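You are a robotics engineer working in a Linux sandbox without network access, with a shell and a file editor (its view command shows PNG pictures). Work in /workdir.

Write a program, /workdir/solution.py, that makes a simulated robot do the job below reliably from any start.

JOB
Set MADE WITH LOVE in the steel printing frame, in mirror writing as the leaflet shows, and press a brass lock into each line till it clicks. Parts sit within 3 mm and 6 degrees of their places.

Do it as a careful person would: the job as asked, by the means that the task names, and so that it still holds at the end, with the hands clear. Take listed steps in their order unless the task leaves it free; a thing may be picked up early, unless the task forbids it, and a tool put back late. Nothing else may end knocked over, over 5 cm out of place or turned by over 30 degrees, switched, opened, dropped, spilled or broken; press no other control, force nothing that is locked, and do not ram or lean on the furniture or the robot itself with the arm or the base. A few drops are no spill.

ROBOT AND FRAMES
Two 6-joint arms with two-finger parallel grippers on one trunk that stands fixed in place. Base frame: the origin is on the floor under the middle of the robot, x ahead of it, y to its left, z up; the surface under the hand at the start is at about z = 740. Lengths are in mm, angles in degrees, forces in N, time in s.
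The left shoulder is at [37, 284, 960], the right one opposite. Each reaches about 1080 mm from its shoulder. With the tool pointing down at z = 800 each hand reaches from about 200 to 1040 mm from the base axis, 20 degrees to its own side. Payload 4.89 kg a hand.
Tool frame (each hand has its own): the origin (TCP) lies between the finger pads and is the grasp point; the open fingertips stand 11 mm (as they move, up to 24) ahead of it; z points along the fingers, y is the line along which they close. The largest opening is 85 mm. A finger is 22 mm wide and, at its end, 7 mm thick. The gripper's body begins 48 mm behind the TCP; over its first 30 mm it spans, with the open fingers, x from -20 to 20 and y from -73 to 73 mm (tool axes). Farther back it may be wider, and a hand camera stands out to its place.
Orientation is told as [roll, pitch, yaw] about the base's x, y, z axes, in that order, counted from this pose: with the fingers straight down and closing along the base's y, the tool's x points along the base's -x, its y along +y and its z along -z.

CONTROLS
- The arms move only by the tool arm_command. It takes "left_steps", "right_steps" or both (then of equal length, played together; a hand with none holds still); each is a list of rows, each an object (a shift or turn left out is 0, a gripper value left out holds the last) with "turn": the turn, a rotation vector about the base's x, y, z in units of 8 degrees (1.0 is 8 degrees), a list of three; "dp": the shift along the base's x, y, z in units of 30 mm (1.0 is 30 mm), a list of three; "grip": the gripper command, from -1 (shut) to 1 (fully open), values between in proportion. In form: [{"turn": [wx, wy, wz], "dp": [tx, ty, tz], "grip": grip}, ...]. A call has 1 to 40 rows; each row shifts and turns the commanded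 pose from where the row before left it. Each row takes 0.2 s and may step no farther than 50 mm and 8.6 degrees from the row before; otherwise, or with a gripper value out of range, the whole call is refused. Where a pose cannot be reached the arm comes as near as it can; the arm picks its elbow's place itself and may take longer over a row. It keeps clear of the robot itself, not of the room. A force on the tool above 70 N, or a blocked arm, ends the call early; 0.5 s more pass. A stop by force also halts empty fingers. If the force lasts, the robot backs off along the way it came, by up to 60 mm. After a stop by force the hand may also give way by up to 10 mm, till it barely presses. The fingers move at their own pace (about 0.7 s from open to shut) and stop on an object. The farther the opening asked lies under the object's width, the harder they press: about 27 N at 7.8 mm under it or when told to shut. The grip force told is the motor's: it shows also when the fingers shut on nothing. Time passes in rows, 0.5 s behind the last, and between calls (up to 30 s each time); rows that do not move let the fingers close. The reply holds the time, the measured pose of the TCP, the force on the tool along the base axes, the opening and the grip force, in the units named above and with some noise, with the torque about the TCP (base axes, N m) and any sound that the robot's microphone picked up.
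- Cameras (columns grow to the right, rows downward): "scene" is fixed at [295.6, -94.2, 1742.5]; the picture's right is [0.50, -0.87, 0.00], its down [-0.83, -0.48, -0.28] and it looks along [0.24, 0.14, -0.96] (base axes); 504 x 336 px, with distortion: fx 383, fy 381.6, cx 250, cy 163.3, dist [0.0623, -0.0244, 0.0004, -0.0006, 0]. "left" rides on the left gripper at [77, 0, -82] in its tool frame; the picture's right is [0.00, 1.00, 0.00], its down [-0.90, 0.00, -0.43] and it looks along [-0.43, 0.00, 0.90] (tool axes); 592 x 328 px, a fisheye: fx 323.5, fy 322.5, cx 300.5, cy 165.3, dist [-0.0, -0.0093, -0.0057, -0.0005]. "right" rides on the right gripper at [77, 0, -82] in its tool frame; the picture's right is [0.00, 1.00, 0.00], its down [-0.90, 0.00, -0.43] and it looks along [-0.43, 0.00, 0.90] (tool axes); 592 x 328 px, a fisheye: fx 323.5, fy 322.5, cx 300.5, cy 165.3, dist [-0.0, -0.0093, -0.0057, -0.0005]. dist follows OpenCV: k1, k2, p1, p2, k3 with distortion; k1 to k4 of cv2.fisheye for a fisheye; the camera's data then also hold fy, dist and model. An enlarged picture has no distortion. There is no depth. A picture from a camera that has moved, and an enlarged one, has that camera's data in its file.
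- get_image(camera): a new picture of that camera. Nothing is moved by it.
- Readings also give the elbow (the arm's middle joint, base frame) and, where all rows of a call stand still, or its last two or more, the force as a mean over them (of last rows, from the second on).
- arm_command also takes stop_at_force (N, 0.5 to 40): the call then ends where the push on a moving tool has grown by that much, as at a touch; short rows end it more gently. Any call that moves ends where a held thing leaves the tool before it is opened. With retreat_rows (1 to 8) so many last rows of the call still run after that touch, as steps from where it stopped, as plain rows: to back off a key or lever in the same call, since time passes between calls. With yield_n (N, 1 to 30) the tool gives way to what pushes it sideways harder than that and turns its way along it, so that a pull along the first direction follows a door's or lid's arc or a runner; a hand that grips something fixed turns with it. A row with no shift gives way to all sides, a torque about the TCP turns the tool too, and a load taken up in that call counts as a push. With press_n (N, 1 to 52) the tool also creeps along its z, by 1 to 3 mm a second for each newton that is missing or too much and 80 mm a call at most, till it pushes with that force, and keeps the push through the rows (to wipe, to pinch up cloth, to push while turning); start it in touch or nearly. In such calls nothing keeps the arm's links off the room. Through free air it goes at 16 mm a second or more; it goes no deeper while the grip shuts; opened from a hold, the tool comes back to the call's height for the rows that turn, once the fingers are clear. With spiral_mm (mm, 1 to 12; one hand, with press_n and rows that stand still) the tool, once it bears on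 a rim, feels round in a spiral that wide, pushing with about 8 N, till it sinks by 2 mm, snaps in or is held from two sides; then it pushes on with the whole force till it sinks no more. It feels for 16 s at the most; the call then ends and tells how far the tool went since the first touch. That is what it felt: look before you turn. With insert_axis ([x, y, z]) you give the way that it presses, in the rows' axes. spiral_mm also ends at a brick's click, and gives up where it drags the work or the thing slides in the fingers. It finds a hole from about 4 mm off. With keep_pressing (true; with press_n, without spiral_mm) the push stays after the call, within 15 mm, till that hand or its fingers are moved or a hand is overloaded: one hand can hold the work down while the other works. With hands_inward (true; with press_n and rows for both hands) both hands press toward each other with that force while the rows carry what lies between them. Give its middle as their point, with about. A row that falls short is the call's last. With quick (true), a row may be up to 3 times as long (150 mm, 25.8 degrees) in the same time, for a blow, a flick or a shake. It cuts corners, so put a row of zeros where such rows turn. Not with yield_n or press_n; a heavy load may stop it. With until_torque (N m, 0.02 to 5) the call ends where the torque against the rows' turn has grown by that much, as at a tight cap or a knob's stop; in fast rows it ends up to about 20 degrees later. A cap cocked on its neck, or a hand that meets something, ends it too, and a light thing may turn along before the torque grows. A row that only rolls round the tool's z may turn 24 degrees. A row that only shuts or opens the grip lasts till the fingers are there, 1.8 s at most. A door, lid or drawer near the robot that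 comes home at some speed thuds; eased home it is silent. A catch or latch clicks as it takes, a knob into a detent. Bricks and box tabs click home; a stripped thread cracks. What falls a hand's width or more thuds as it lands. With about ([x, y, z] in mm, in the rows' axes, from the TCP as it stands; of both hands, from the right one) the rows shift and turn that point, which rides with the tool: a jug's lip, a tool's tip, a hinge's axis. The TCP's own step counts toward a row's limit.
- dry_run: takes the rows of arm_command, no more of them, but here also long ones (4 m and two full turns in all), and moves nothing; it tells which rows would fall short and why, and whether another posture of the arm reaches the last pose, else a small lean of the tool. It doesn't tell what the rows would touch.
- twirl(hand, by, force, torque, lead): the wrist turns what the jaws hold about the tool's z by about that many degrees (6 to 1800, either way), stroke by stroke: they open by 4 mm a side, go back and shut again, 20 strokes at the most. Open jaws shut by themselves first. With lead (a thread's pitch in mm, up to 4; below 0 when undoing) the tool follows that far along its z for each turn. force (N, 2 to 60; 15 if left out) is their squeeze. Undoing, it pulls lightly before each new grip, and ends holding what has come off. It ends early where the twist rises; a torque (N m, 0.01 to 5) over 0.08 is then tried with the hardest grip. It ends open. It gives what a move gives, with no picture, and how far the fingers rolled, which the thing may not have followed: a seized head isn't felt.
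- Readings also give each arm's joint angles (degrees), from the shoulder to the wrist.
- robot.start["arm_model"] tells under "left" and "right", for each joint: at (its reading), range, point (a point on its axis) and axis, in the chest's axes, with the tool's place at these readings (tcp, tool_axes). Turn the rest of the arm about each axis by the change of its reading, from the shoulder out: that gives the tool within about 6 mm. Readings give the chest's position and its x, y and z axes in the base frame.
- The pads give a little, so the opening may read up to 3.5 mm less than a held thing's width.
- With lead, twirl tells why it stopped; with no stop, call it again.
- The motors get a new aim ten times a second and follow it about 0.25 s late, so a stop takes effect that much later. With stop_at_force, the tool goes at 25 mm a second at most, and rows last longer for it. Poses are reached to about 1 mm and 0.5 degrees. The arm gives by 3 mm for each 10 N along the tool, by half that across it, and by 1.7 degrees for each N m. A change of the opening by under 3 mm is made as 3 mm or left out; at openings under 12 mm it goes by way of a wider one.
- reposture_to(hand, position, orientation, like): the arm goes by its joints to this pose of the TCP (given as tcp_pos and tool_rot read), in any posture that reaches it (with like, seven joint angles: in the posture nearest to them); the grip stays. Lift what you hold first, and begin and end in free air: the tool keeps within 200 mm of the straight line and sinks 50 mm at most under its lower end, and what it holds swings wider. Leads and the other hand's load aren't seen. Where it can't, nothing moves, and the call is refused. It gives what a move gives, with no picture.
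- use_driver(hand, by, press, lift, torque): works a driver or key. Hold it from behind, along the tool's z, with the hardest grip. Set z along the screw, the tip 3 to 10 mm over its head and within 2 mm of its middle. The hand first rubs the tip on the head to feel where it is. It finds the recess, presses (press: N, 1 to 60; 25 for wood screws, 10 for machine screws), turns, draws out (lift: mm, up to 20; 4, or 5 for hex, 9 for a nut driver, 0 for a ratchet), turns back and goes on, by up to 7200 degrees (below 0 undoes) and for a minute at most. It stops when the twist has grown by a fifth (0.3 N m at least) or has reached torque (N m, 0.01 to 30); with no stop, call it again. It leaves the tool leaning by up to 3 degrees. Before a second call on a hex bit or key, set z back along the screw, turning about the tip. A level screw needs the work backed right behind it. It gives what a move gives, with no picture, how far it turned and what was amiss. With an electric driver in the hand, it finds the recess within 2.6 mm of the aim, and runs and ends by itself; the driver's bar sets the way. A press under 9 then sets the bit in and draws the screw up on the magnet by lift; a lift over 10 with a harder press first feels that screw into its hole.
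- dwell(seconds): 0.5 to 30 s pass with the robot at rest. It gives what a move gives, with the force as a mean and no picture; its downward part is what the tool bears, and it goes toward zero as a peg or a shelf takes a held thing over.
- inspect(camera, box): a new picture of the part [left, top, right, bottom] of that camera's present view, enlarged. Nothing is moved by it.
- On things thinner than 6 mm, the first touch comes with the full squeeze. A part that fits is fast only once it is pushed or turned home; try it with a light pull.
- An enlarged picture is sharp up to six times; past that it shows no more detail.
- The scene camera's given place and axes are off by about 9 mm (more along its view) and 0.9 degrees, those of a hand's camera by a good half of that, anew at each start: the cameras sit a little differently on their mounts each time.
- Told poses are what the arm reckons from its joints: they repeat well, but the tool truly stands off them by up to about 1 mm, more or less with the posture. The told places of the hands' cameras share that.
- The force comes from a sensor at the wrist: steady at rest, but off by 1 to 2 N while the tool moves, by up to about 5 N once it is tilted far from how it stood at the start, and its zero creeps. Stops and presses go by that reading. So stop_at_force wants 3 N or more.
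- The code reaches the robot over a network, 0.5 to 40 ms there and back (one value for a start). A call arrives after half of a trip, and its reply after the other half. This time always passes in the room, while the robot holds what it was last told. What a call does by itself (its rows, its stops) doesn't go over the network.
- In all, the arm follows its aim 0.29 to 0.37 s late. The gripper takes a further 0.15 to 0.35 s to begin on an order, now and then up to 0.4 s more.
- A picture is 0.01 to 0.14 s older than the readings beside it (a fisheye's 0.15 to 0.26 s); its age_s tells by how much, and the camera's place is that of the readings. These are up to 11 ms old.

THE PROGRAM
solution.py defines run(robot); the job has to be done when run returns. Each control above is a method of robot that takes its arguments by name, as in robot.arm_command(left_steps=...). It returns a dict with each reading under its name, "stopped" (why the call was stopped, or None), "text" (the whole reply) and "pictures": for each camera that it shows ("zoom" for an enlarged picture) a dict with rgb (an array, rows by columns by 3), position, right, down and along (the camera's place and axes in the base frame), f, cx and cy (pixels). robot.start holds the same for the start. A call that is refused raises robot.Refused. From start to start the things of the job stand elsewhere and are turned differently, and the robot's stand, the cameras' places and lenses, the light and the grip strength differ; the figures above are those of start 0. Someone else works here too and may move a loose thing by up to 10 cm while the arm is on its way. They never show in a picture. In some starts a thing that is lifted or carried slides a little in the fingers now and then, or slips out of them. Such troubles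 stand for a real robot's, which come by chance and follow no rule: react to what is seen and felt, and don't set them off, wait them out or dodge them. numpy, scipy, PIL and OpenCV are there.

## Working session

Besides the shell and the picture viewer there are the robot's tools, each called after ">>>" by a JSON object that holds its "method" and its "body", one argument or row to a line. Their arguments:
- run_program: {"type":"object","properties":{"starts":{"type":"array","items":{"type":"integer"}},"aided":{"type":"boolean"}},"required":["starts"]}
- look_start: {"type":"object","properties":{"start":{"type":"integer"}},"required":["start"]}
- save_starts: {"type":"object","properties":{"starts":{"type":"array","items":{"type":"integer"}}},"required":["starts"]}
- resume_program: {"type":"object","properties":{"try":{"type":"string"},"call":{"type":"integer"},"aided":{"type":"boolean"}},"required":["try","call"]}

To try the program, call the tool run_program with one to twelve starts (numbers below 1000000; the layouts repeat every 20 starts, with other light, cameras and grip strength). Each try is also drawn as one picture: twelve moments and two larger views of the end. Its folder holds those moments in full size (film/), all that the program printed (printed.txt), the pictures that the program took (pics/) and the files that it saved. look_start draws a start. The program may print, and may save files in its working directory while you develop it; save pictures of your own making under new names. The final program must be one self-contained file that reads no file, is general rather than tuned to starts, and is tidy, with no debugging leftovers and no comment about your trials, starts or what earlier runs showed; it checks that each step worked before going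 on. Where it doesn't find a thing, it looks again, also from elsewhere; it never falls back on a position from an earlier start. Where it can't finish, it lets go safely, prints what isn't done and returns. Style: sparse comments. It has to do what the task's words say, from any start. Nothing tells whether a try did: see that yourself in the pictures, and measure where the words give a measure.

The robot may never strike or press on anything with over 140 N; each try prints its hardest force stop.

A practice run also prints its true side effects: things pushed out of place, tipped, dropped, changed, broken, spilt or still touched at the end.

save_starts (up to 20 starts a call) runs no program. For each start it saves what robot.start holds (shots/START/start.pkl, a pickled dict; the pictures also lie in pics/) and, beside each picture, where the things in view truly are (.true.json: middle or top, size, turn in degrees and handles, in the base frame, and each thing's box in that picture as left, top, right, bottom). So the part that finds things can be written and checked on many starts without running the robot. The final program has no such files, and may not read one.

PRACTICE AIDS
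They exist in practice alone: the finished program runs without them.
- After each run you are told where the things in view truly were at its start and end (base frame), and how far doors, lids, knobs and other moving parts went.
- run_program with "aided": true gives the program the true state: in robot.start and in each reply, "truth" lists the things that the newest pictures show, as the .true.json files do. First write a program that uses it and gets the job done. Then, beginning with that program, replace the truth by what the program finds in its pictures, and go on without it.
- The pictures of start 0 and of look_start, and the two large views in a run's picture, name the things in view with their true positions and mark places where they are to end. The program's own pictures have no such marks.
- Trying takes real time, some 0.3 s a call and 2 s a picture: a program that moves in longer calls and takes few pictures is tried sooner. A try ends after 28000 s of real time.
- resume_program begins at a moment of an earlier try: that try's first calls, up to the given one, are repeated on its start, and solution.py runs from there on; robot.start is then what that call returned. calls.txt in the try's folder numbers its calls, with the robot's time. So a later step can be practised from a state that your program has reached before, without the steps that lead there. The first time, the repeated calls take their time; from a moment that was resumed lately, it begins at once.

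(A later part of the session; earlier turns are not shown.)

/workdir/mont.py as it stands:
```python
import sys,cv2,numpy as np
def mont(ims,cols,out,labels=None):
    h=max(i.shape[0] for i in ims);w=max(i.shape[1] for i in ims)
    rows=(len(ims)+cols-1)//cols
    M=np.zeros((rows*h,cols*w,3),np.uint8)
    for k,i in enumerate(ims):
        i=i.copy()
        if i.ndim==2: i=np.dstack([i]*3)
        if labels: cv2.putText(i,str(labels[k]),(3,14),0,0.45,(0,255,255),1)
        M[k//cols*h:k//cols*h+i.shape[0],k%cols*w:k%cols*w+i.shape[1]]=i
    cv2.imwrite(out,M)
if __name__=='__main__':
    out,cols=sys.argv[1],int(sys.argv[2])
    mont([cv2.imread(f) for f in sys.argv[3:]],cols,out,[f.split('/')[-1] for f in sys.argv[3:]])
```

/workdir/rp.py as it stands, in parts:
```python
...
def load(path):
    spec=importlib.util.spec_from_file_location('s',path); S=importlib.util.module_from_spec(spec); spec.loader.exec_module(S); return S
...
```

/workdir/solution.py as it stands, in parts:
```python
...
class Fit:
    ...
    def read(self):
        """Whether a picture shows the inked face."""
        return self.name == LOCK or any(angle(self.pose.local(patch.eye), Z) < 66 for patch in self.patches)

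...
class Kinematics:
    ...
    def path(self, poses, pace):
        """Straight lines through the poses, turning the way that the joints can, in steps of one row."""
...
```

View /workdir/runs/019_start86419/film.png

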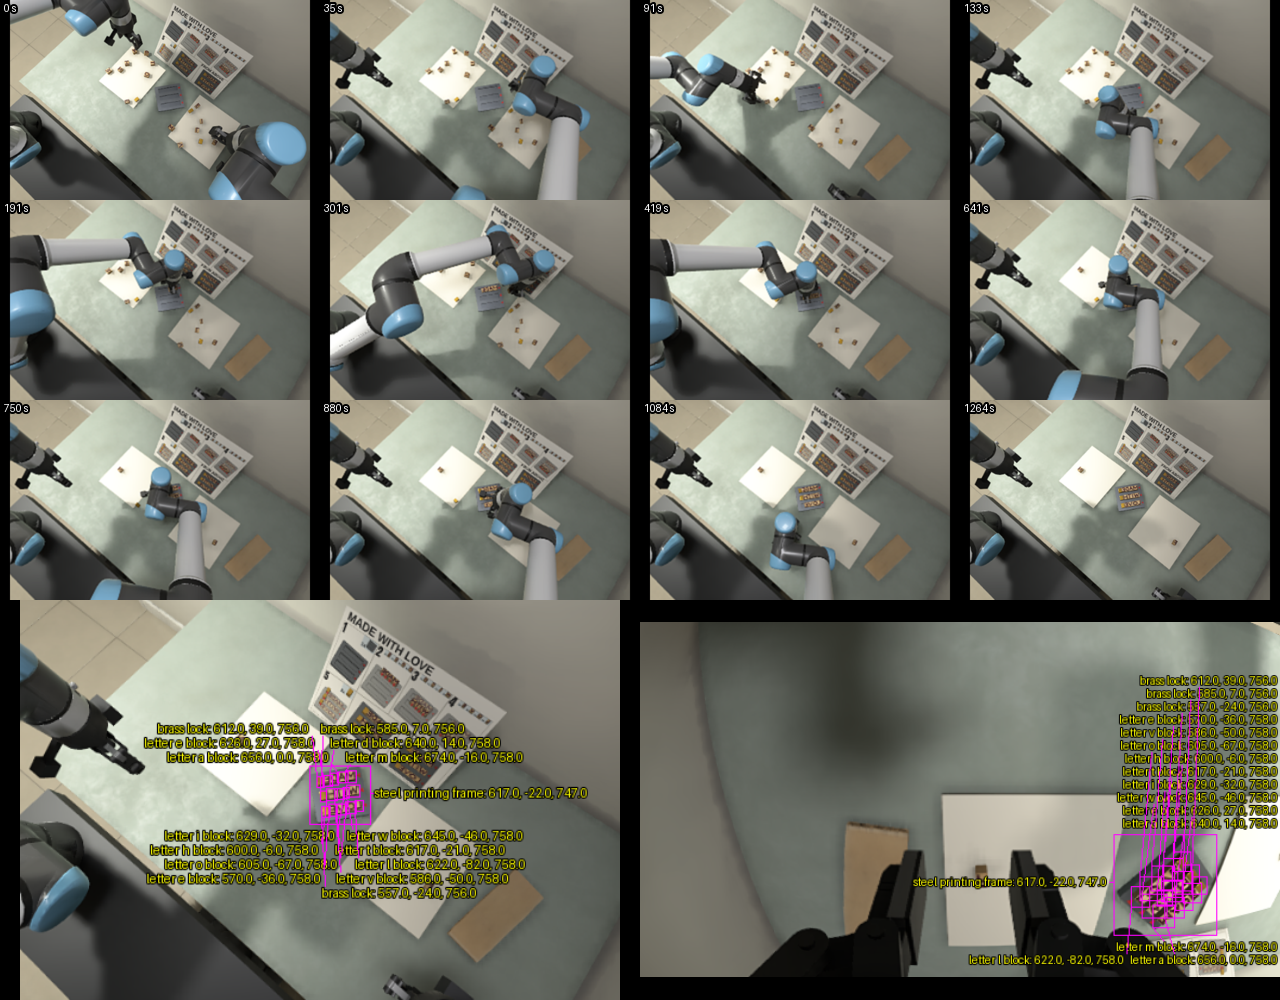

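>>> {"method": "run_program", "body": {
  "starts": [12340,73001,9982,56704,30385,640006,18828,27769,451230,8892,333347,70058],
  "aided": false
}}

```text
start 12340: the program ran to its end; ended at 759 s after 495 calls; force stops 0; side effects: none; picture: runs/020_start12340/film.png
truly, at the start (base frame, mm): steel printing frame middle [541.0, 57.0, 747.0], turned -102.0 degrees; letter m block middle [444.0, -88.0, 758.0], turned 59.0 degrees; letter a block middle [748.0, 338.0, 752.0], turned 81.0 degrees; letter d block middle [612.0, 438.0, 760.0], turned -25.0 degrees; letter e block middle [488.0, 424.0, 760.0], turned 83.0 degrees; letter w block middle [533.0, 181.0, 757.0], turned -139.0 degrees; letter i block middle [717.0, -121.0, 760.0], turned -174.0 degrees; letter t block middle [596.0, 230.0, 760.0], turned -14.0 degrees; letter h block middle [501.0, 327.0, 760.0], turned -1.0 degrees; letter l block middle [719.0, -28.0, 755.0], turned 3.0 degrees; letter o block middle [713.0, 210.0, 760.0], turned -165.0 degrees; letter v block middle [666.0, -261.0, 760.0], turned 60.0 degrees; letter e block middle [573.0, -173.0, 760.0], turned -136.0 degrees; brass lock middle [659.0, 368.0, 757.0], turned 130.0 degrees; brass lock middle [505.0, -48.0, 757.0], turned -86.0 degrees; brass lock middle [645.0, -218.0, 757.0], turned 91.0 degrees
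truly, at the end (base frame, mm): steel printing frame middle [541.0, 56.0, 747.0], turned -102.0 degrees; letter m block middle [574.0, 9.0, 758.0], turned -102.0 degrees; letter a block middle [579.0, 33.0, 758.0], turned -102.0 degrees; letter d block middle [584.0, 53.0, 758.0], turned -102.0 degrees; letter e block middle [587.0, 72.0, 758.0], turned -102.0 degrees; letter w block middle [533.0, 20.0, 758.0], turned -102.0 degrees; letter i block middle [538.0, 40.0, 758.0], turned -102.0 degrees; letter t block middle [541.0, 56.0, 758.0], turned -102.0 degrees; letter h block middle [546.0, 78.0, 758.0], turned 78.0 degrees; letter l block middle [491.0, 22.0, 758.0], turned -102.0 degrees; letter o block middle [495.0, 44.0, 758.0], turned -102.0 degrees; letter v block middle [501.0, 69.0, 758.0], turned -102.0 degrees; letter e block middle [505.0, 89.0, 758.0], turned -102.0 degrees; brass lock middle [509.0, 107.0, 756.0], turned -102.0 degrees; brass lock middle [550.0, 99.0, 756.0], turned 77.0 degrees; brass lock middle [591.0, 90.0, 756.0], turned -102.0 degrees
MADE WITH LOVE is set and locked.

start 73001: the program ran to its end; ended at 804 s after 522 calls; force stops 0; side effects: none; picture: runs/020_start73001/film.png
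truly, at the start (base frame, mm): steel printing frame middle [610.0, -69.0, 747.0], turned 111.0 degrees; letter m block middle [599.0, -343.0, 760.0], turned -34.0 degrees; letter a block middle [597.0, 170.0, 760.0], turned 70.0 degrees; letter d block middle [549.0, 247.0, 760.0], turned -151.0 degrees; letter e block middle [685.0, 57.0, 760.0], turned 118.0 degrees; letter w block middle [682.0, 173.0, 760.0], turned 154.0 degrees; letter i block middle [503.0, -222.0, 760.0], turned -107.0 degrees; letter t block middle [686.0, 284.0, 760.0], turned -91.0 degrees; letter h block middle [769.0, 168.0, 760.0], turned 105.0 degrees; letter l block middle [556.0, -211.0, 760.0], turned 154.0 degrees; letter o block middle [608.0, 290.0, 760.0], turned 6.0 degrees; letter v block middle [545.0, -435.0, 760.0], turned 79.0 degrees; letter e block middle [609.0, -213.0, 760.0], turned -46.0 degrees; brass lock middle [730.0, 240.0, 757.0], turned -114.0 degrees; brass lock middle [802.0, -249.0, 752.0], turned 95.0 degrees; brass lock middle [635.0, -276.0, 757.0], turned 172.0 degrees
truly, at the end (base frame, mm): steel printing frame middle [610.0, -68.0, 747.0], turned 111.0 degrees; letter m block middle [557.0, -47.0, 758.0], turned 111.0 degrees; letter a block middle [565.0, -70.0, 758.0], turned 111.0 degrees; letter d block middle [573.0, -89.0, 758.0], turned 111.0 degrees; letter e block middle [658.0, -77.0, 758.0], turned 111.0 degrees; letter w block middle [597.0, -34.0, 758.0], turned 111.0 degrees; letter i block middle [604.0, -53.0, 758.0], turned 111.0 degrees; letter t block middle [610.0, -69.0, 758.0], turned 111.0 degrees; letter h block middle [618.0, -89.0, 758.0], turned 111.0 degrees; letter l block middle [634.0, -13.0, 758.0], turned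 111.0 degrees; letter o block middle [641.0, -33.0, 758.0], turned -69.0 degrees; letter v block middle [650.0, -57.0, 758.0], turned 111.0 degrees; letter e block middle [580.0, -107.0, 758.0], turned 111.0 degrees; brass lock middle [586.0, -124.0, 756.0], turned 111.0 degrees; brass lock middle [665.0, -94.0, 756.0], turned 111.0 degrees; brass lock middle [625.0, -109.0, 756.0], turned 111.0 degrees
Looking again: the L is not where it was seen.
MADE WITH LOVE is set and locked.

start 9982: the program ran to its end; ended at 688 s after 455 calls; force stops 0; side effects: none; picture: runs/020_start9982/film.png
truly, at the start (base frame, mm): steel printing frame middle [690.0, 140.0, 747.0], turned 0.0 degrees; letter m block middle [514.0, -173.0, 760.0], turned -59.0 degrees; letter a block middle [602.0, 350.0, 760.0], turned -152.0 degrees; letter d block middle [764.0, 392.0, 760.0], turned -16.0 degrees; letter e block middle [520.0, 316.0, 760.0], turned 176.0 degrees; letter w block middle [731.0, 449.0, 760.0], turned 84.0 degrees; letter i block middle [544.0, -2.0, 760.0], turned 51.0 degrees; letter t block middle [624.0, 253.0, 760.0], turned 119.0 degrees; letter h block middle [703.0, 340.0, 760.0], turned 86.0 degrees; letter l block middle [624.0, -30.0, 760.0], turned 71.0 degrees; letter o block middle [688.0, 300.0, 760.0], turned 89.0 degrees; letter v block middle [501.0, -37.0, 760.0], turned 13.0 degrees; letter e block middle [544.0, -102.0, 760.0], turned -24.0 degrees; brass lock middle [508.0, 367.0, 757.0], turned -52.0 degrees; brass lock middle [638.0, 23.0, 753.0], turned 156.0 degrees; brass lock middle [699.0, -182.0, 757.0], turned 27.0 degrees
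truly, at the end (base frame, mm): steel printing frame middle [691.0, 140.0, 747.0], turned 0.0 degrees; letter m block middle [730.0, 182.0, 758.0], turned 0.0 degrees; letter a block middle [706.0, 182.0, 758.0], turned 0.0 degrees; letter d block middle [685.0, 182.0, 758.0], turned 0.0 degrees; letter e block middle [666.0, 182.0, 758.0], turned 0.0 degrees; letter w block middle [728.0, 140.0, 758.0], turned 0.0 degrees; letter i block middle [707.0, 140.0, 758.0], turned 0.0 degrees; letter t block middle [690.0, 140.0, 758.0], turned 0.0 degrees; letter h block middle [668.0, 140.0, 758.0], turned 0.0 degrees; letter l block middle [734.0, 98.0, 758.0], turned 0.0 degrees; letter o block middle [712.0, 98.0, 758.0], turned 0.0 degrees; letter v block middle [687.0, 98.0, 758.0], turned 0.0 degrees; letter e block middle [665.0, 98.0, 758.0], turned 0.0 degrees; brass lock middle [647.0, 182.0, 756.0], turned 0.0 degrees; brass lock middle [647.0, 98.0, 756.0], turned 0.0 degrees; brass lock middle [647.0, 140.0, 756.0], turned -1.0 degrees
MADE WITH LOVE is set and locked.

start 56704: the program ran to its end; ended at 886 s after 598 calls; force stops 0; side effects: none; picture: runs/020_start56704/film.png
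truly, at the start (base frame, mm): steel printing frame middle [597.0, 63.0, 747.0], turned -90.0 degrees; letter m block middle [639.0, -128.0, 760.0], turned 17.0 degrees; letter a block middle [653.0, 206.0, 760.0], turned -168.0 degrees; letter d block middle [556.0, 245.0, 760.0], turned -67.0 degrees; letter e block middle [614.0, 329.0, 760.0], turned -82.0 degrees; letter w block middle [506.0, 373.0, 760.0], turned 105.0 degrees; letter i block middle [533.0, -167.0, 760.0], turned 178.0 degrees; letter t block middle [485.0, 172.0, 752.0], turned 162.0 degrees; letter h block middle [686.0, 288.0, 760.0], turned -45.0 degrees; letter l block middle [669.0, -21.0, 748.0], turned -8.0 degrees; letter o block middle [694.0, 381.0, 760.0], turned -124.0 degrees; letter v block middle [479.0, -249.0, 760.0], turned -172.0 degrees; letter e block middle [454.0, -21.0, 752.0], turned -145.0 degrees; brass lock middle [431.0, 304.0, 752.0], turned 69.0 degrees; brass lock middle [634.0, -173.0, 757.0], turned 87.0 degrees; brass lock middle [610.0, -219.0, 757.0], turned 165.0 degrees
truly, at the end (base frame, mm): steel printing frame middle [597.0, 62.0, 747.0], turned -90.0 degrees; letter m block middle [639.0, 23.0, 758.0], turned -90.0 degrees; letter a block middle [639.0, 48.0, 758.0], turned -90.0 degrees; letter d block middle [639.0, 69.0, 758.0], turned -89.0 degrees; letter e block middle [639.0, 88.0, 758.0], turned -89.0 degrees; letter w block middle [597.0, 25.0, 758.0], turned -90.0 degrees; letter i block middle [597.0, 46.0, 758.0], turned 90.0 degrees; letter t block middle [597.0, 63.0, 758.0], turned -90.0 degrees; letter h block middle [597.0, 85.0, 758.0], turned -90.0 degrees; letter l block middle [555.0, 19.0, 758.0], turned -90.0 degrees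; letter o block middle [555.0, 41.0, 758.0], turned -90.0 degrees; letter v block middle [555.0, 66.0, 758.0], turned -90.0 degrees; letter e block middle [555.0, 88.0, 758.0], turned -89.0 degrees; brass lock middle [555.0, 106.0, 756.0], turned 91.0 degrees; brass lock middle [597.0, 106.0, 756.0], turned -90.0 degrees; brass lock middle [639.0, 106.0, 756.0], turned 91.0 degrees
Looking again: no L was found.
Looking again: no L was found.
MADE WITH LOVE is set and locked.

start 30385: the program ran to its end; ended at 1245 s after 802 calls; force stops 0; side effects: none; picture: runs/020_start30385/film.png
truly, at the start (base frame, mm): steel printing frame middle [613.0, 22.0, 747.0], turned -56.0 degrees; letter m block middle [525.0, -196.0, 760.0], turned 20.0 degrees; letter a block middle [676.0, 331.0, 760.0], turned -67.0 degrees; letter d block middle [521.0, 224.0, 760.0], turned -104.0 degrees; letter e block middle [717.0, 287.0, 760.0], turned 170.0 degrees; letter w block middle [566.0, 251.0, 760.0], turned 117.0 degrees; letter i block middle [686.0, -112.0, 760.0], turned 133.0 degrees; letter t block middle [609.0, 237.0, 760.0], turned -83.0 degrees; letter h block middle [438.0, 187.0, 757.0], turned 65.0 degrees; letter l block middle [623.0, -226.0, 760.0], turned -39.0 degrees; letter o block middle [575.0, 387.0, 760.0], turned -86.0 degrees; letter v block middle [426.0, -133.0, 752.0], turned 66.0 degrees; letter e block middle [619.0, -308.0, 760.0], turned 80.0 degrees; brass lock middle [513.0, 336.0, 757.0], turned -127.0 degrees; brass lock middle [685.0, -160.0, 757.0], turned -167.0 degrees; brass lock middle [487.0, -301.0, 757.0], turned 112.0 degrees
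truly, at the end (base frame, mm): steel printing frame middle [614.0, 21.0, 747.0], turned -56.0 degrees; letter m block middle [670.0, 13.0, 758.0], turned -56.0 degrees; letter a block middle [656.0, 33.0, 758.0], turned -56.0 degrees; letter d block middle [645.0, 50.0, 758.0], turned -56.0 degrees; letter e block middle [565.0, 19.0, 758.0], turned -56.0 degrees; letter w block middle [634.0, -9.0, 758.0], turned -56.0 degrees; letter i block middle [622.0, 8.0, 758.0], turned 124.0 degrees; letter t block middle [613.0, 22.0, 758.0], turned -56.0 degrees; letter h block middle [601.0, 40.0, 758.0], turned -56.0 degrees; letter l block middle [603.0, -38.0, 758.0], turned -56.0 degrees; letter o block middle [591.0, -20.0, 758.0], turned -56.0 degrees; letter v block middle [577.0, 1.0, 758.0], turned -56.0 degrees; letter e block middle [634.0, 66.0, 758.0], turned -56.0 degrees; brass lock middle [589.0, 57.0, 756.0], turned 124.0 degrees; brass lock middle [624.0, 81.0, 756.0], turned 124.0 degrees; brass lock middle [554.0, 34.0, 756.0], turned -56.0 degrees
Looking again: the M has slipped out of the fingers.
Looking again: the A is not where it was seen.
Looking again: the lock has slipped out of the fingers.
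Looking again: the lock has slipped out of the fingers.
MADE WITH LOVE is set and locked.

start 640006: the program ran to its end; ended at 940 s after 629 calls; force stops 0; side effects: none; picture: runs/020_start640006/film.png
truly, at the start (base frame, mm): steel printing frame middle [594.0, -9.0, 747.0], turned -91.0 degrees; letter m block middle [623.0, -120.0, 757.0], turned 121.0 degrees; letter a block middle [652.0, 275.0, 760.0], turned -41.0 degrees; letter d block middle [700.0, 300.0, 760.0], turned -156.0 degrees; letter e block middle [616.0, 143.0, 760.0], turned 135.0 degrees; letter w block middle [503.0, 302.0, 760.0], turned -94.0 degrees; letter i block middle [470.0, -294.0, 760.0], turned 58.0 degrees; letter t block middle [658.0, 102.0, 760.0], turned -109.0 degrees; letter h block middle [500.0, 149.0, 760.0], turned 89.0 degrees; letter l block middle [705.0, -131.0, 760.0], turned -174.0 degrees; letter o block middle [705.0, 147.0, 760.0], turned 119.0 degrees; letter v block middle [515.0, -351.0, 760.0], turned 176.0 degrees; letter e block middle [498.0, -130.0, 760.0], turned -94.0 degrees; brass lock middle [426.0, 172.0, 748.0], turned -155.0 degrees; brass lock middle [675.0, -315.0, 757.0], turned 24.0 degrees; brass lock middle [704.0, -263.0, 757.0], turned 1.0 degrees
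truly, at the end (base frame, mm): steel printing frame middle [594.0, -10.0, 747.0], turned -91.0 degrees; letter m block middle [635.0, -50.0, 758.0], turned -91.0 degrees; letter a block middle [636.0, -26.0, 758.0], turned -91.0 degrees; letter d block middle [636.0, -5.0, 758.0], turned -91.0 degrees; letter e block middle [637.0, 14.0, 758.0], turned -91.0 degrees; letter w block middle [593.0, -47.0, 758.0], turned -91.0 degrees; letter i block middle [594.0, -26.0, 758.0], turned 89.0 degrees; letter t block middle [594.0, -10.0, 758.0], turned -91.0 degrees; letter h block middle [595.0, 12.0, 758.0], turned 89.0 degrees; letter l block middle [551.0, -53.0, 758.0], turned -91.0 degrees; letter o block middle [552.0, -31.0, 758.0], turned -91.0 degrees; letter v block middle [552.0, -5.0, 758.0], turned -91.0 degrees; letter e block middle [553.0, 16.0, 758.0], turned -92.0 degrees; brass lock middle [553.0, 34.0, 756.0], turned 88.0 degrees; brass lock middle [595.0, 33.0, 756.0], turned 89.0 degrees; brass lock middle [637.0, 32.0, 756.0], turned 89.0 degrees
Looking again: the M has slipped out of the fingers.
Looking again: the E has slipped out of the fingers.
Looking again: the L has slipped out of the fingers.
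MADE WITH LOVE is set and locked.

start 18828: the program ran to its end; ended at 843 s after 532 calls; force stops 0; side effects: none; picture: runs/020_start18828/film.png
truly, at the start (base frame, mm): steel printing frame middle [607.0, 126.0, 747.0], turned -87.0 degrees; letter m block middle [482.0, 5.0, 760.0], turned -174.0 degrees; letter a block middle [508.0, 220.0, 752.0], turned -82.0 degrees; letter d block middle [483.0, 489.0, 760.0], turned -112.0 degrees; letter e block middle [564.0, 227.0, 756.0], turned 148.0 degrees; letter w block middle [483.0, 368.0, 760.0], turned -27.0 degrees; letter i block middle [592.0, -222.0, 760.0], turned 55.0 degrees; letter t block middle [669.0, 390.0, 760.0], turned -58.0 degrees; letter h block middle [736.0, 414.0, 758.0], turned 53.0 degrees; letter l block middle [679.0, 25.0, 755.0], turned 26.0 degrees; letter o block middle [598.0, 393.0, 760.0], turned 178.0 degrees; letter v block middle [678.0, -161.0, 760.0], turned 166.0 degrees; letter e block middle [581.0, -104.0, 760.0], turned -118.0 degrees; brass lock middle [533.0, 356.0, 757.0], turned -14.0 degrees; brass lock middle [522.0, -85.0, 757.0], turned 77.0 degrees; brass lock middle [689.0, -83.0, 757.0], turned -70.0 degrees
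truly, at the end (base frame, mm): steel printing frame middle [607.0, 124.0, 747.0], turned -87.0 degrees; letter m block middle [651.0, 87.0, 758.0], turned -87.0 degrees; letter a block middle [650.0, 112.0, 758.0], turned -87.0 degrees; letter d block middle [648.0, 133.0, 758.0], turned -87.0 degrees; letter e block middle [563.0, 147.0, 758.0], turned -87.0 degrees; letter w block middle [609.0, 87.0, 758.0], turned -87.0 degrees; letter i block middle [607.0, 108.0, 758.0], turned -87.0 degrees; letter t block middle [607.0, 124.0, 758.0], turned -87.0 degrees; letter h block middle [605.0, 146.0, 758.0], turned -87.0 degrees; letter l block middle [567.0, 78.0, 758.0], turned -87.0 degrees; letter o block middle [566.0, 100.0, 758.0], turned 93.0 degrees; letter v block middle [564.0, 125.0, 758.0], turned -87.0 degrees; letter e block middle [647.0, 152.0, 758.0], turned -87.0 degrees; brass lock middle [604.0, 167.0, 756.0], turned -87.0 degrees; brass lock middle [562.0, 165.0, 756.0], turned -87.0 degrees; brass lock middle [646.0, 170.0, 756.0], turned -87.0 degrees
Looking again: the E is not where it was seen.
MADE WITH LOVE is set and locked.

start 27769: the program ran to its end; ended at 836 s after 544 calls; force stops 0; side effects: none; picture: runs/020_start27769/film.png
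truly, at the start (base frame, mm): steel printing frame middle [530.0, 115.0, 747.0], turned -107.0 degrees; letter m block middle [632.0, -186.0, 760.0], turned 159.0 degrees; letter a block middle [732.0, 339.0, 760.0], turned 94.0 degrees; letter d block middle [637.0, 238.0, 752.0], turned -170.0 degrees; letter e block middle [469.0, 363.0, 760.0], turned -35.0 degrees; letter w block middle [704.0, 390.0, 760.0], turned 47.0 degrees; letter i block middle [609.0, -11.0, 760.0], turned 122.0 degrees; letter t block middle [618.0, 318.0, 760.0], turned 160.0 degrees; letter h block middle [498.0, 283.0, 760.0], turned 70.0 degrees; letter l block middle [456.0, -55.0, 760.0], turned -131.0 degrees; letter o block middle [571.0, 257.0, 760.0], turned 63.0 degrees; letter v block middle [590.0, -124.0, 760.0], turned -175.0 degrees; letter e block middle [523.0, -72.0, 760.0], turned 38.0 degrees; brass lock middle [555.0, 358.0, 757.0], turned -144.0 degrees; brass lock middle [438.0, -211.0, 753.0], turned -61.0 degrees; brass lock middle [681.0, -123.0, 757.0], turned -60.0 degrees
truly, at the end (base frame, mm): steel printing frame middle [530.0, 114.0, 747.0], turned -107.0 degrees; letter m block middle [559.0, 65.0, 758.0], turned -107.0 degrees; letter a block middle [566.0, 88.0, 758.0], turned -107.0 degrees; letter d block middle [572.0, 108.0, 758.0], turned -107.0 degrees; letter e block middle [497.0, 151.0, 758.0], turned -107.0 degrees; letter w block middle [520.0, 79.0, 758.0], turned -107.0 degrees; letter i block middle [526.0, 99.0, 758.0], turned -107.0 degrees; letter t block middle [530.0, 115.0, 758.0], turned -107.0 degrees; letter h block middle [537.0, 136.0, 758.0], turned 73.0 degrees; letter l block middle [477.0, 85.0, 758.0], turned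 -107.0 degrees; letter o block middle [484.0, 106.0, 758.0], turned 73.0 degrees; letter v block middle [491.0, 130.0, 758.0], turned -107.0 degrees; letter e block middle [578.0, 126.0, 758.0], turned -107.0 degrees; brass lock middle [543.0, 156.0, 756.0], turned -107.0 degrees; brass lock middle [503.0, 168.0, 756.0], turned 73.0 degrees; brass lock middle [583.0, 144.0, 756.0], turned 73.0 degrees
Looking again: the E has slipped out of the fingers.
MADE WITH LOVE is set and locked.

start 451230: the program ran to its end; ended at 903 s after 563 calls; force stops 0; side effects: none; picture: runs/020_start451230/film.png
truly, at the start (base frame, mm): steel printing frame middle [630.0, 125.0, 747.0], turned -90.0 degrees; letter m block middle [786.0, -100.0, 758.0], turned -31.0 degrees; letter a block middle [556.0, 381.0, 760.0], turned -41.0 degrees; letter d block middle [650.0, 383.0, 760.0], turned -65.0 degrees; letter e block middle [551.0, 216.0, 749.0], turned -98.0 degrees; letter w block middle [792.0, 365.0, 756.0], turned -10.0 degrees; letter i block middle [673.0, -26.0, 760.0], turned -59.0 degrees; letter t block middle [661.0, 255.0, 760.0], turned -91.0 degrees; letter h block middle [557.0, 440.0, 760.0], turned 6.0 degrees; letter l block middle [668.0, -121.0, 760.0], turned 161.0 degrees; letter o block middle [600.0, 223.0, 755.0], turned -152.0 degrees; letter v block middle [715.0, -195.0, 760.0], turned -122.0 degrees; letter e block middle [775.0, 7.0, 760.0], turned -171.0 degrees; brass lock middle [482.0, 391.0, 748.0], turned 111.0 degrees; brass lock middle [710.0, -131.0, 757.0], turned -90.0 degrees; brass lock middle [509.0, -153.0, 757.0], turned 32.0 degrees
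truly, at the end (base frame, mm): steel printing frame middle [630.0, 124.0, 747.0], turned -90.0 degrees; letter m block middle [672.0, 85.0, 758.0], turned -90.0 degrees; letter a block middle [672.0, 109.0, 758.0], turned -90.0 degrees; letter d block middle [672.0, 130.0, 758.0], turned -90.0 degrees; letter e block middle [588.0, 149.0, 758.0], turned -90.0 degrees; letter w block middle [630.0, 87.0, 758.0], turned -90.0 degrees; letter i block middle [630.0, 108.0, 758.0], turned 90.0 degrees; letter t block middle [630.0, 124.0, 758.0], turned -90.0 degrees; letter h block middle [630.0, 147.0, 758.0], turned 90.0 degrees; letter l block middle [588.0, 81.0, 758.0], turned -90.0 degrees; letter o block middle [588.0, 102.0, 758.0], turned 90.0 degrees; letter v block middle [588.0, 128.0, 758.0], turned -90.0 degrees; letter e block middle [672.0, 149.0, 758.0], turned -90.0 degrees; brass lock middle [588.0, 168.0, 756.0], turned -90.0 degrees; brass lock middle [672.0, 168.0, 756.0], turned 90.0 degrees; brass lock middle [630.0, 168.0, 756.0], turned -90.0 degrees
MADE WITH LOVE is set and locked.

start 8892: the program ran to its end; ended at 714 s after 458 calls; force stops 0; side effects: none; picture: runs/020_start8892/film.png
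truly, at the start (base frame, mm): steel printing frame middle [652.0, 107.0, 747.0], turned -88.0 degrees; letter m block middle [754.0, -64.0, 760.0], turned 85.0 degrees; letter a block middle [569.0, 306.0, 760.0], turned -115.0 degrees; letter d block middle [721.0, 441.0, 760.0], turned 108.0 degrees; letter e block middle [722.0, 267.0, 760.0], turned 179.0 degrees; letter w block middle [514.0, 281.0, 760.0], turned 60.0 degrees; letter i block middle [581.0, -153.0, 760.0], turned -134.0 degrees; letter t block middle [706.0, 486.0, 760.0], turned 106.0 degrees; letter h block middle [705.0, 310.0, 760.0], turned -6.0 degrees; letter l block middle [473.0, -88.0, 748.0], turned -165.0 degrees; letter o block middle [620.0, 403.0, 760.0], turned -99.0 degrees; letter v block middle [591.0, 1.0, 760.0], turned 81.0 degrees; letter e block middle [619.0, -102.0, 760.0], turned -157.0 degrees; brass lock middle [578.0, 248.0, 757.0], turned 7.0 degrees; brass lock middle [541.0, -220.0, 757.0], turned 55.0 degrees; brass lock middle [509.0, -156.0, 757.0], turned 130.0 degrees
truly, at the end (base frame, mm): steel printing frame middle [652.0, 106.0, 747.0], turned -88.0 degrees; letter m block middle [695.0, 69.0, 758.0], turned -88.0 degrees; letter a block middle [694.0, 93.0, 758.0], turned -88.0 degrees; letter d block middle [694.0, 114.0, 758.0], turned -88.0 degrees; letter e block middle [609.0, 130.0, 758.0], turned -88.0 degrees; letter w block middle [653.0, 69.0, 758.0], turned -88.0 degrees; letter i block middle [653.0, 90.0, 758.0], turned 92.0 degrees; letter t block middle [652.0, 107.0, 758.0], turned -88.0 degrees; letter h block middle [651.0, 129.0, 758.0], turned -88.0 degrees; letter l block middle [612.0, 61.0, 758.0], turned -88.0 degrees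; letter o block middle [610.0, 83.0, 758.0], turned 92.0 degrees; letter v block middle [610.0, 109.0, 758.0], turned -88.0 degrees; letter e block middle [693.0, 133.0, 758.0], turned -88.0 degrees; brass lock middle [608.0, 148.0, 756.0], turned -88.0 degrees; brass lock middle [650.0, 150.0, 756.0], turned -88.0 degrees; brass lock middle [692.0, 151.0, 756.0], turned 92.0 degrees
MADE WITH LOVE is set and locked.

start 333347: the program ran to its end; ended at 781 s after 494 calls; force stops 0; side effects: none; picture: runs/020_start333347/film.png
truly, at the start (base frame, mm): steel printing frame middle [510.0, 65.0, 747.0], turned -18.0 degrees; letter m block middle [690.0, -84.0, 760.0], turned -8.0 degrees; letter a block middle [546.0, 265.0, 760.0], turned -79.0 degrees; letter d block middle [590.0, 299.0, 760.0], turned -110.0 degrees; letter e block middle [648.0, 325.0, 760.0], turned 119.0 degrees; letter w block middle [722.0, 347.0, 760.0], turned -140.0 degrees; letter i block middle [458.0, -63.0, 760.0], turned -89.0 degrees; letter t block middle [556.0, 203.0, 760.0], turned 148.0 degrees; letter h block middle [752.0, 264.0, 755.0], turned 179.0 degrees; letter l block middle [688.0, -164.0, 760.0], turned 147.0 degrees; letter o block middle [719.0, 173.0, 755.0], turned 32.0 degrees; letter v block middle [471.0, -164.0, 760.0], turned 141.0 degrees; letter e block middle [625.0, -257.0, 760.0], turned 123.0 degrees; brass lock middle [698.0, 285.0, 757.0], turned 161.0 degrees; brass lock middle [608.0, -147.0, 757.0], turned 111.0 degrees; brass lock middle [452.0, -271.0, 757.0], turned 18.0 degrees
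truly, at the end (base frame, mm): steel printing frame middle [512.0, 65.0, 747.0], turned -18.0 degrees; letter m block middle [562.0, 93.0, 758.0], turned -18.0 degrees; letter a block middle [538.0, 100.0, 758.0], turned -18.0 degrees; letter d block middle [518.0, 107.0, 758.0], turned -18.0 degrees; letter e block middle [475.0, 33.0, 758.0], turned -18.0 degrees; letter w block middle [547.0, 54.0, 758.0], turned -18.0 degrees; letter i block middle [527.0, 60.0, 758.0], turned -18.0 degrees; letter t block middle [511.0, 65.0, 758.0], turned -18.0 degrees; letter h block middle [490.0, 72.0, 758.0], turned 162.0 degrees; letter l block middle [540.0, 12.0, 758.0], turned -18.0 degrees; letter o block middle [519.0, 18.0, 758.0], turned 162.0 degrees; letter v block middle [495.0, 26.0, 758.0], turned -18.0 degrees; letter e block middle [500.0, 113.0, 758.0], turned -17.0 degrees; brass lock middle [457.0, 38.0, 756.0], turned 163.0 degrees; brass lock middle [470.0, 78.0, 756.0], turned 163.0 degrees; brass lock middle [483.0, 118.0, 756.0], turned -18.0 degrees
MADE WITH LOVE is set and locked.

start 70058: the program ran to its end; ended at 663 s after 435 calls; force stops 0; side effects: none; picture: runs/020_start70058/film.png
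truly, at the start (base frame, mm): steel printing frame middle [640.0, 99.0, 747.0], turned -88.0 degrees; letter m block middle [693.0, -43.0, 760.0], turned 111.0 degrees; letter a block middle [653.0, 465.0, 760.0], turned -79.0 degrees; letter d block middle [743.0, 280.0, 760.0], turned 149.0 degrees; letter e block middle [508.0, 320.0, 760.0], turned -87.0 degrees; letter w block middle [540.0, 373.0, 760.0], turned -167.0 degrees; letter i block middle [618.0, -87.0, 760.0], turned 46.0 degrees; letter t block middle [762.0, 359.0, 760.0], turned -83.0 degrees; letter h block middle [747.0, 467.0, 760.0], turned 40.0 degrees; letter l block middle [520.0, 3.0, 760.0], turned 149.0 degrees; letter o block middle [634.0, 228.0, 757.0], turned -45.0 degrees; letter v block middle [762.0, -162.0, 760.0], turned -169.0 degrees; letter e block middle [739.0, -2.0, 760.0], turned -21.0 degrees; brass lock middle [578.0, 309.0, 757.0], turned -10.0 degrees; brass lock middle [558.0, -107.0, 757.0], turned -63.0 degrees; brass lock middle [711.0, -185.0, 757.0], turned 159.0 degrees
truly, at the end (base frame, mm): steel printing frame middle [640.0, 98.0, 747.0], turned -88.0 degrees; letter m block middle [683.0, 61.0, 758.0], turned -88.0 degrees; letter a block middle [682.0, 85.0, 758.0], turned -88.0 degrees; letter d block middle [681.0, 106.0, 758.0], turned -88.0 degrees; letter e block middle [681.0, 125.0, 758.0], turned -88.0 degrees; letter w block middle [642.0, 61.0, 758.0], turned -88.0 degrees; letter i block middle [640.0, 82.0, 758.0], turned -88.0 degrees; letter t block middle [640.0, 98.0, 758.0], turned -88.0 degrees; letter h block middle [639.0, 120.0, 758.0], turned -88.0 degrees; letter l block middle [600.0, 53.0, 758.0], turned -88.0 degrees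; letter o block middle [599.0, 74.0, 758.0], turned -88.0 degrees; letter v block middle [598.0, 100.0, 758.0], turned -88.0 degrees; letter e block middle [597.0, 122.0, 758.0], turned -88.0 degrees; brass lock middle [680.0, 143.0, 756.0], turned -88.0 degrees; brass lock middle [638.0, 141.0, 756.0], turned -88.0 degrees; brass lock middle [596.0, 140.0, 756.0], turned 92.0 degrees
MADE WITH LOVE is set and locked.
```

```bash
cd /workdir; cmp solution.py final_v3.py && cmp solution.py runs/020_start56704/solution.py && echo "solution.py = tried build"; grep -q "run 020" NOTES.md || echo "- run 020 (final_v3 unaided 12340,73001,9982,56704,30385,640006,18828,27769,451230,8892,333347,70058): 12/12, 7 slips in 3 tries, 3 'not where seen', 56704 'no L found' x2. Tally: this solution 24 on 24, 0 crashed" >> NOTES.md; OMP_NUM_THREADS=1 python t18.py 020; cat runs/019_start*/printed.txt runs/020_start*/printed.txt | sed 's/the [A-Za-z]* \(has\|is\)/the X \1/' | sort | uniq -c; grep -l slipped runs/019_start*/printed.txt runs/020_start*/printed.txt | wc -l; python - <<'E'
import cv2,glob,os,json,numpy as np
from mont import mont
d='runs/020_start56704/pics/'
ims=[];ns=[]
for f in sorted(glob.glob(d+'*_zoom.png'),key=lambda f:int(os.path.basename(f).split('_')[0])):
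    p=json.load(open(f[:-4]+'.json')); v=np.array([(296-p['cx'])/p['f'],(296-p['cy'])/p['f'],1])@np.array([p['right'],p['down'],p['along']])
    e=np.array(p['position']); q=e+v*(750-e[2])/v[2]
    if np.hypot(q[0]-669,q[1]+21)<28 and p['f']>1000:
        ims.append(cv2.resize(cv2.imread(f),(250,250),interpolation=cv2.INTER_AREA)); ns.append(int(os.path.basename(f).split('_')[0]))
print(ns); mont(ims[:18],6,'view/a.png',ns)
E
```

```text
solution.py = tried build
020_start12340 l e0.17 s0.64  -0.5  -0.6  -0.5  -0.6 |  -0.2  -0.1  -0.2  -0.1 |   0.1   0.2  -0.1  -0.5 |  -0.7  -0.9  -1.0
020_start18828 r e0.15 s0.66   0.1  -0.1  -0.3  -0.2 |   0.1   0.1  -0.1  -0.3 |   0.3   0.2   0.1  -0.1 |  -0.4  -0.5  -0.7
020_start27769 r e0.16 s0.66  -0.2  -0.3  -0.3  -0.2 |  -0.2  -0.1  -0.3  -0.3 |   0.0  -0.1  -0.1  -0.3 |  -0.9  -0.8  -0.8
020_start30385 r e0.24 s0.70   0.2  -0.1  -0.2   0.2 |   0.1   0.2   0.1   0.1 |   0.1   0.3  -0.0  -0.0 |  -0.6  -0.7  -0.8
020_start333347 l e0.11 s0.64   0.3   0.1   0.0   0.1 |   0.1   0.2   0.1   0.0 |   0.4   0.5   0.3   0.2 |  -0.5  -0.3   0.6
020_start451230 l e0.16 s0.59  -0.1  -0.2  -0.2  -0.3 |   0.2   0.4   0.0  -0.2 |   0.3   0.3   0.0   0.1 |  -0.3  -0.6  -0.6
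020_start56704 l e0.12 s0.63  -0.7  -0.6  -0.6  -0.3 |  -0.2  -0.0  -0.3  -0.2 |  -0.0   0.1  -0.1  -0.1 |  -0.5  -0.7  -0.8
020_start640006 l e0.20 s0.67  -0.2  -0.3  -0.3  -0.0 |   0.3   0.3   0.0  -0.0 |   0.3   0.4   0.0  -0.1 |  -0.6  -0.6  -0.6
020_start70058 r e0.17 s0.58  -0.3  -0.5  -0.5  -0.2 |  -0.5  -0.2  -0.6  -0.8 |  -0.4  -0.3  -0.6  -1.3 |  -0.8  -1.0  -0.2
020_start73001 r e0.12 s0.67   0.6   0.2   0.2   0.3 |   0.5   0.5   0.3   0.4 |   0.6   0.6   0.4   0.5 |  -0.1   0.0   0.0
020_start8892 r e0.13 s0.63  -0.2  -0.2  -0.0   0.1 |  -0.0   0.0  -0.2  -0.0 |   0.0   0.3   0.2  -0.3 |  -0.2  -0.4  -0.4
020_start9982 r e0.16 s0.65   0.7   0.6   0.6   1.0 |   0.8   0.7   0.4   0.8 |   0.8   0.9   0.8   1.0 |  -0.0   0.1   0.9
      2 Looking again: no L was found.
     22 Looking again: the X has slipped out of the fingers.
      8 Looking again: the X is not where it was seen.
     24 MADE WITH LOVE is set and locked.
11
[104, 106, 358, 360, 389]
```

View /workdir/view/a.png

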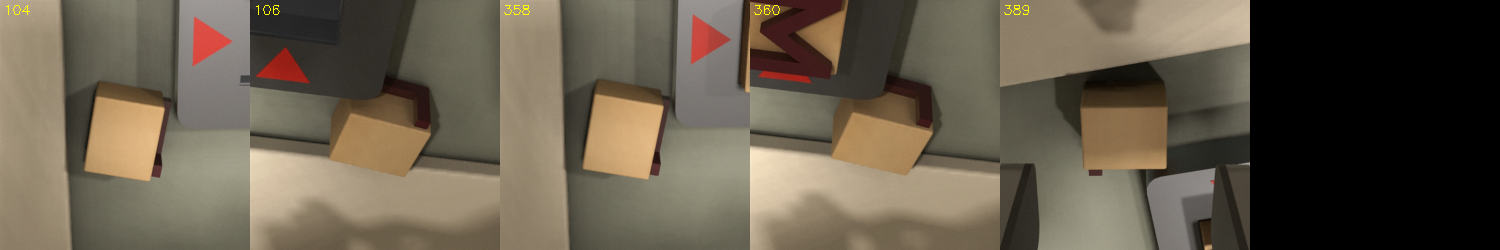

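```bash
cd /workdir && cmp solution.py final_v3.py && echo "identical to the tried build" && wc -l solution.py && python3 -c "import ast;ast.parse(open('solution.py').read());print('parses')" && grep -nE "^(import|from) " solution.py; echo '--- file access / aids / leftovers:'; grep -nE "open\(|imread|imwrite|pickle|np\.load|np\.save|truth|DEBUG|json" solution.py; echo '--- comments:'; grep -nE "#" solution.py | head -60; ls -t | head -20
```

```text
identical to the tried build
1603 solution.py
parses
7:import itertools
8:from functools import lru_cache, partial
10:import cv2
11:import numpy as np
12:from scipy.optimize import least_squares
13:from scipy.spatial import cKDTree
14:from scipy.spatial.transform import Rotation
--- file access / aids / leftovers:
--- comments:
98:# ---------------------------------------------------------------- cameras
195:# ---------------------------------------------------------------- the frame
272:# ---------------------------------------------------------------- part shapes
284:# Width of each block and the outline of its mirrored letter, anticlockwise, then any hole.
318:        # Turns that leave the part as good as before, and those that only leave its look.
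362:# ---------------------------------------------------------------- fitting parts to pictures
642:# ---------------------------------------------------------------- arms
825:# ---------------------------------------------------------------- the table from above
939:# ---------------------------------------------------------------- looking about
1099:        # A lock's top looks like its foot. One that lies has most likely toppled outward off its pad.
1181:# ---------------------------------------------------------------- grasps
1242:# ---------------------------------------------------------------- the job
1284:            uses.append(Pose(-24 * z, np.c_[x, np.cross(z, x), z]))  # the grasp that will stand it up afterwards
runs
t18.py
final_v3.py
__pycache__
solution.py
debug.py
rp.py
t22.py
t21.py
fz.py
t19.py
cand.py
t20.py
badc.pkl
final_v2.py
t17.py
shots
view
final_v1.py
```

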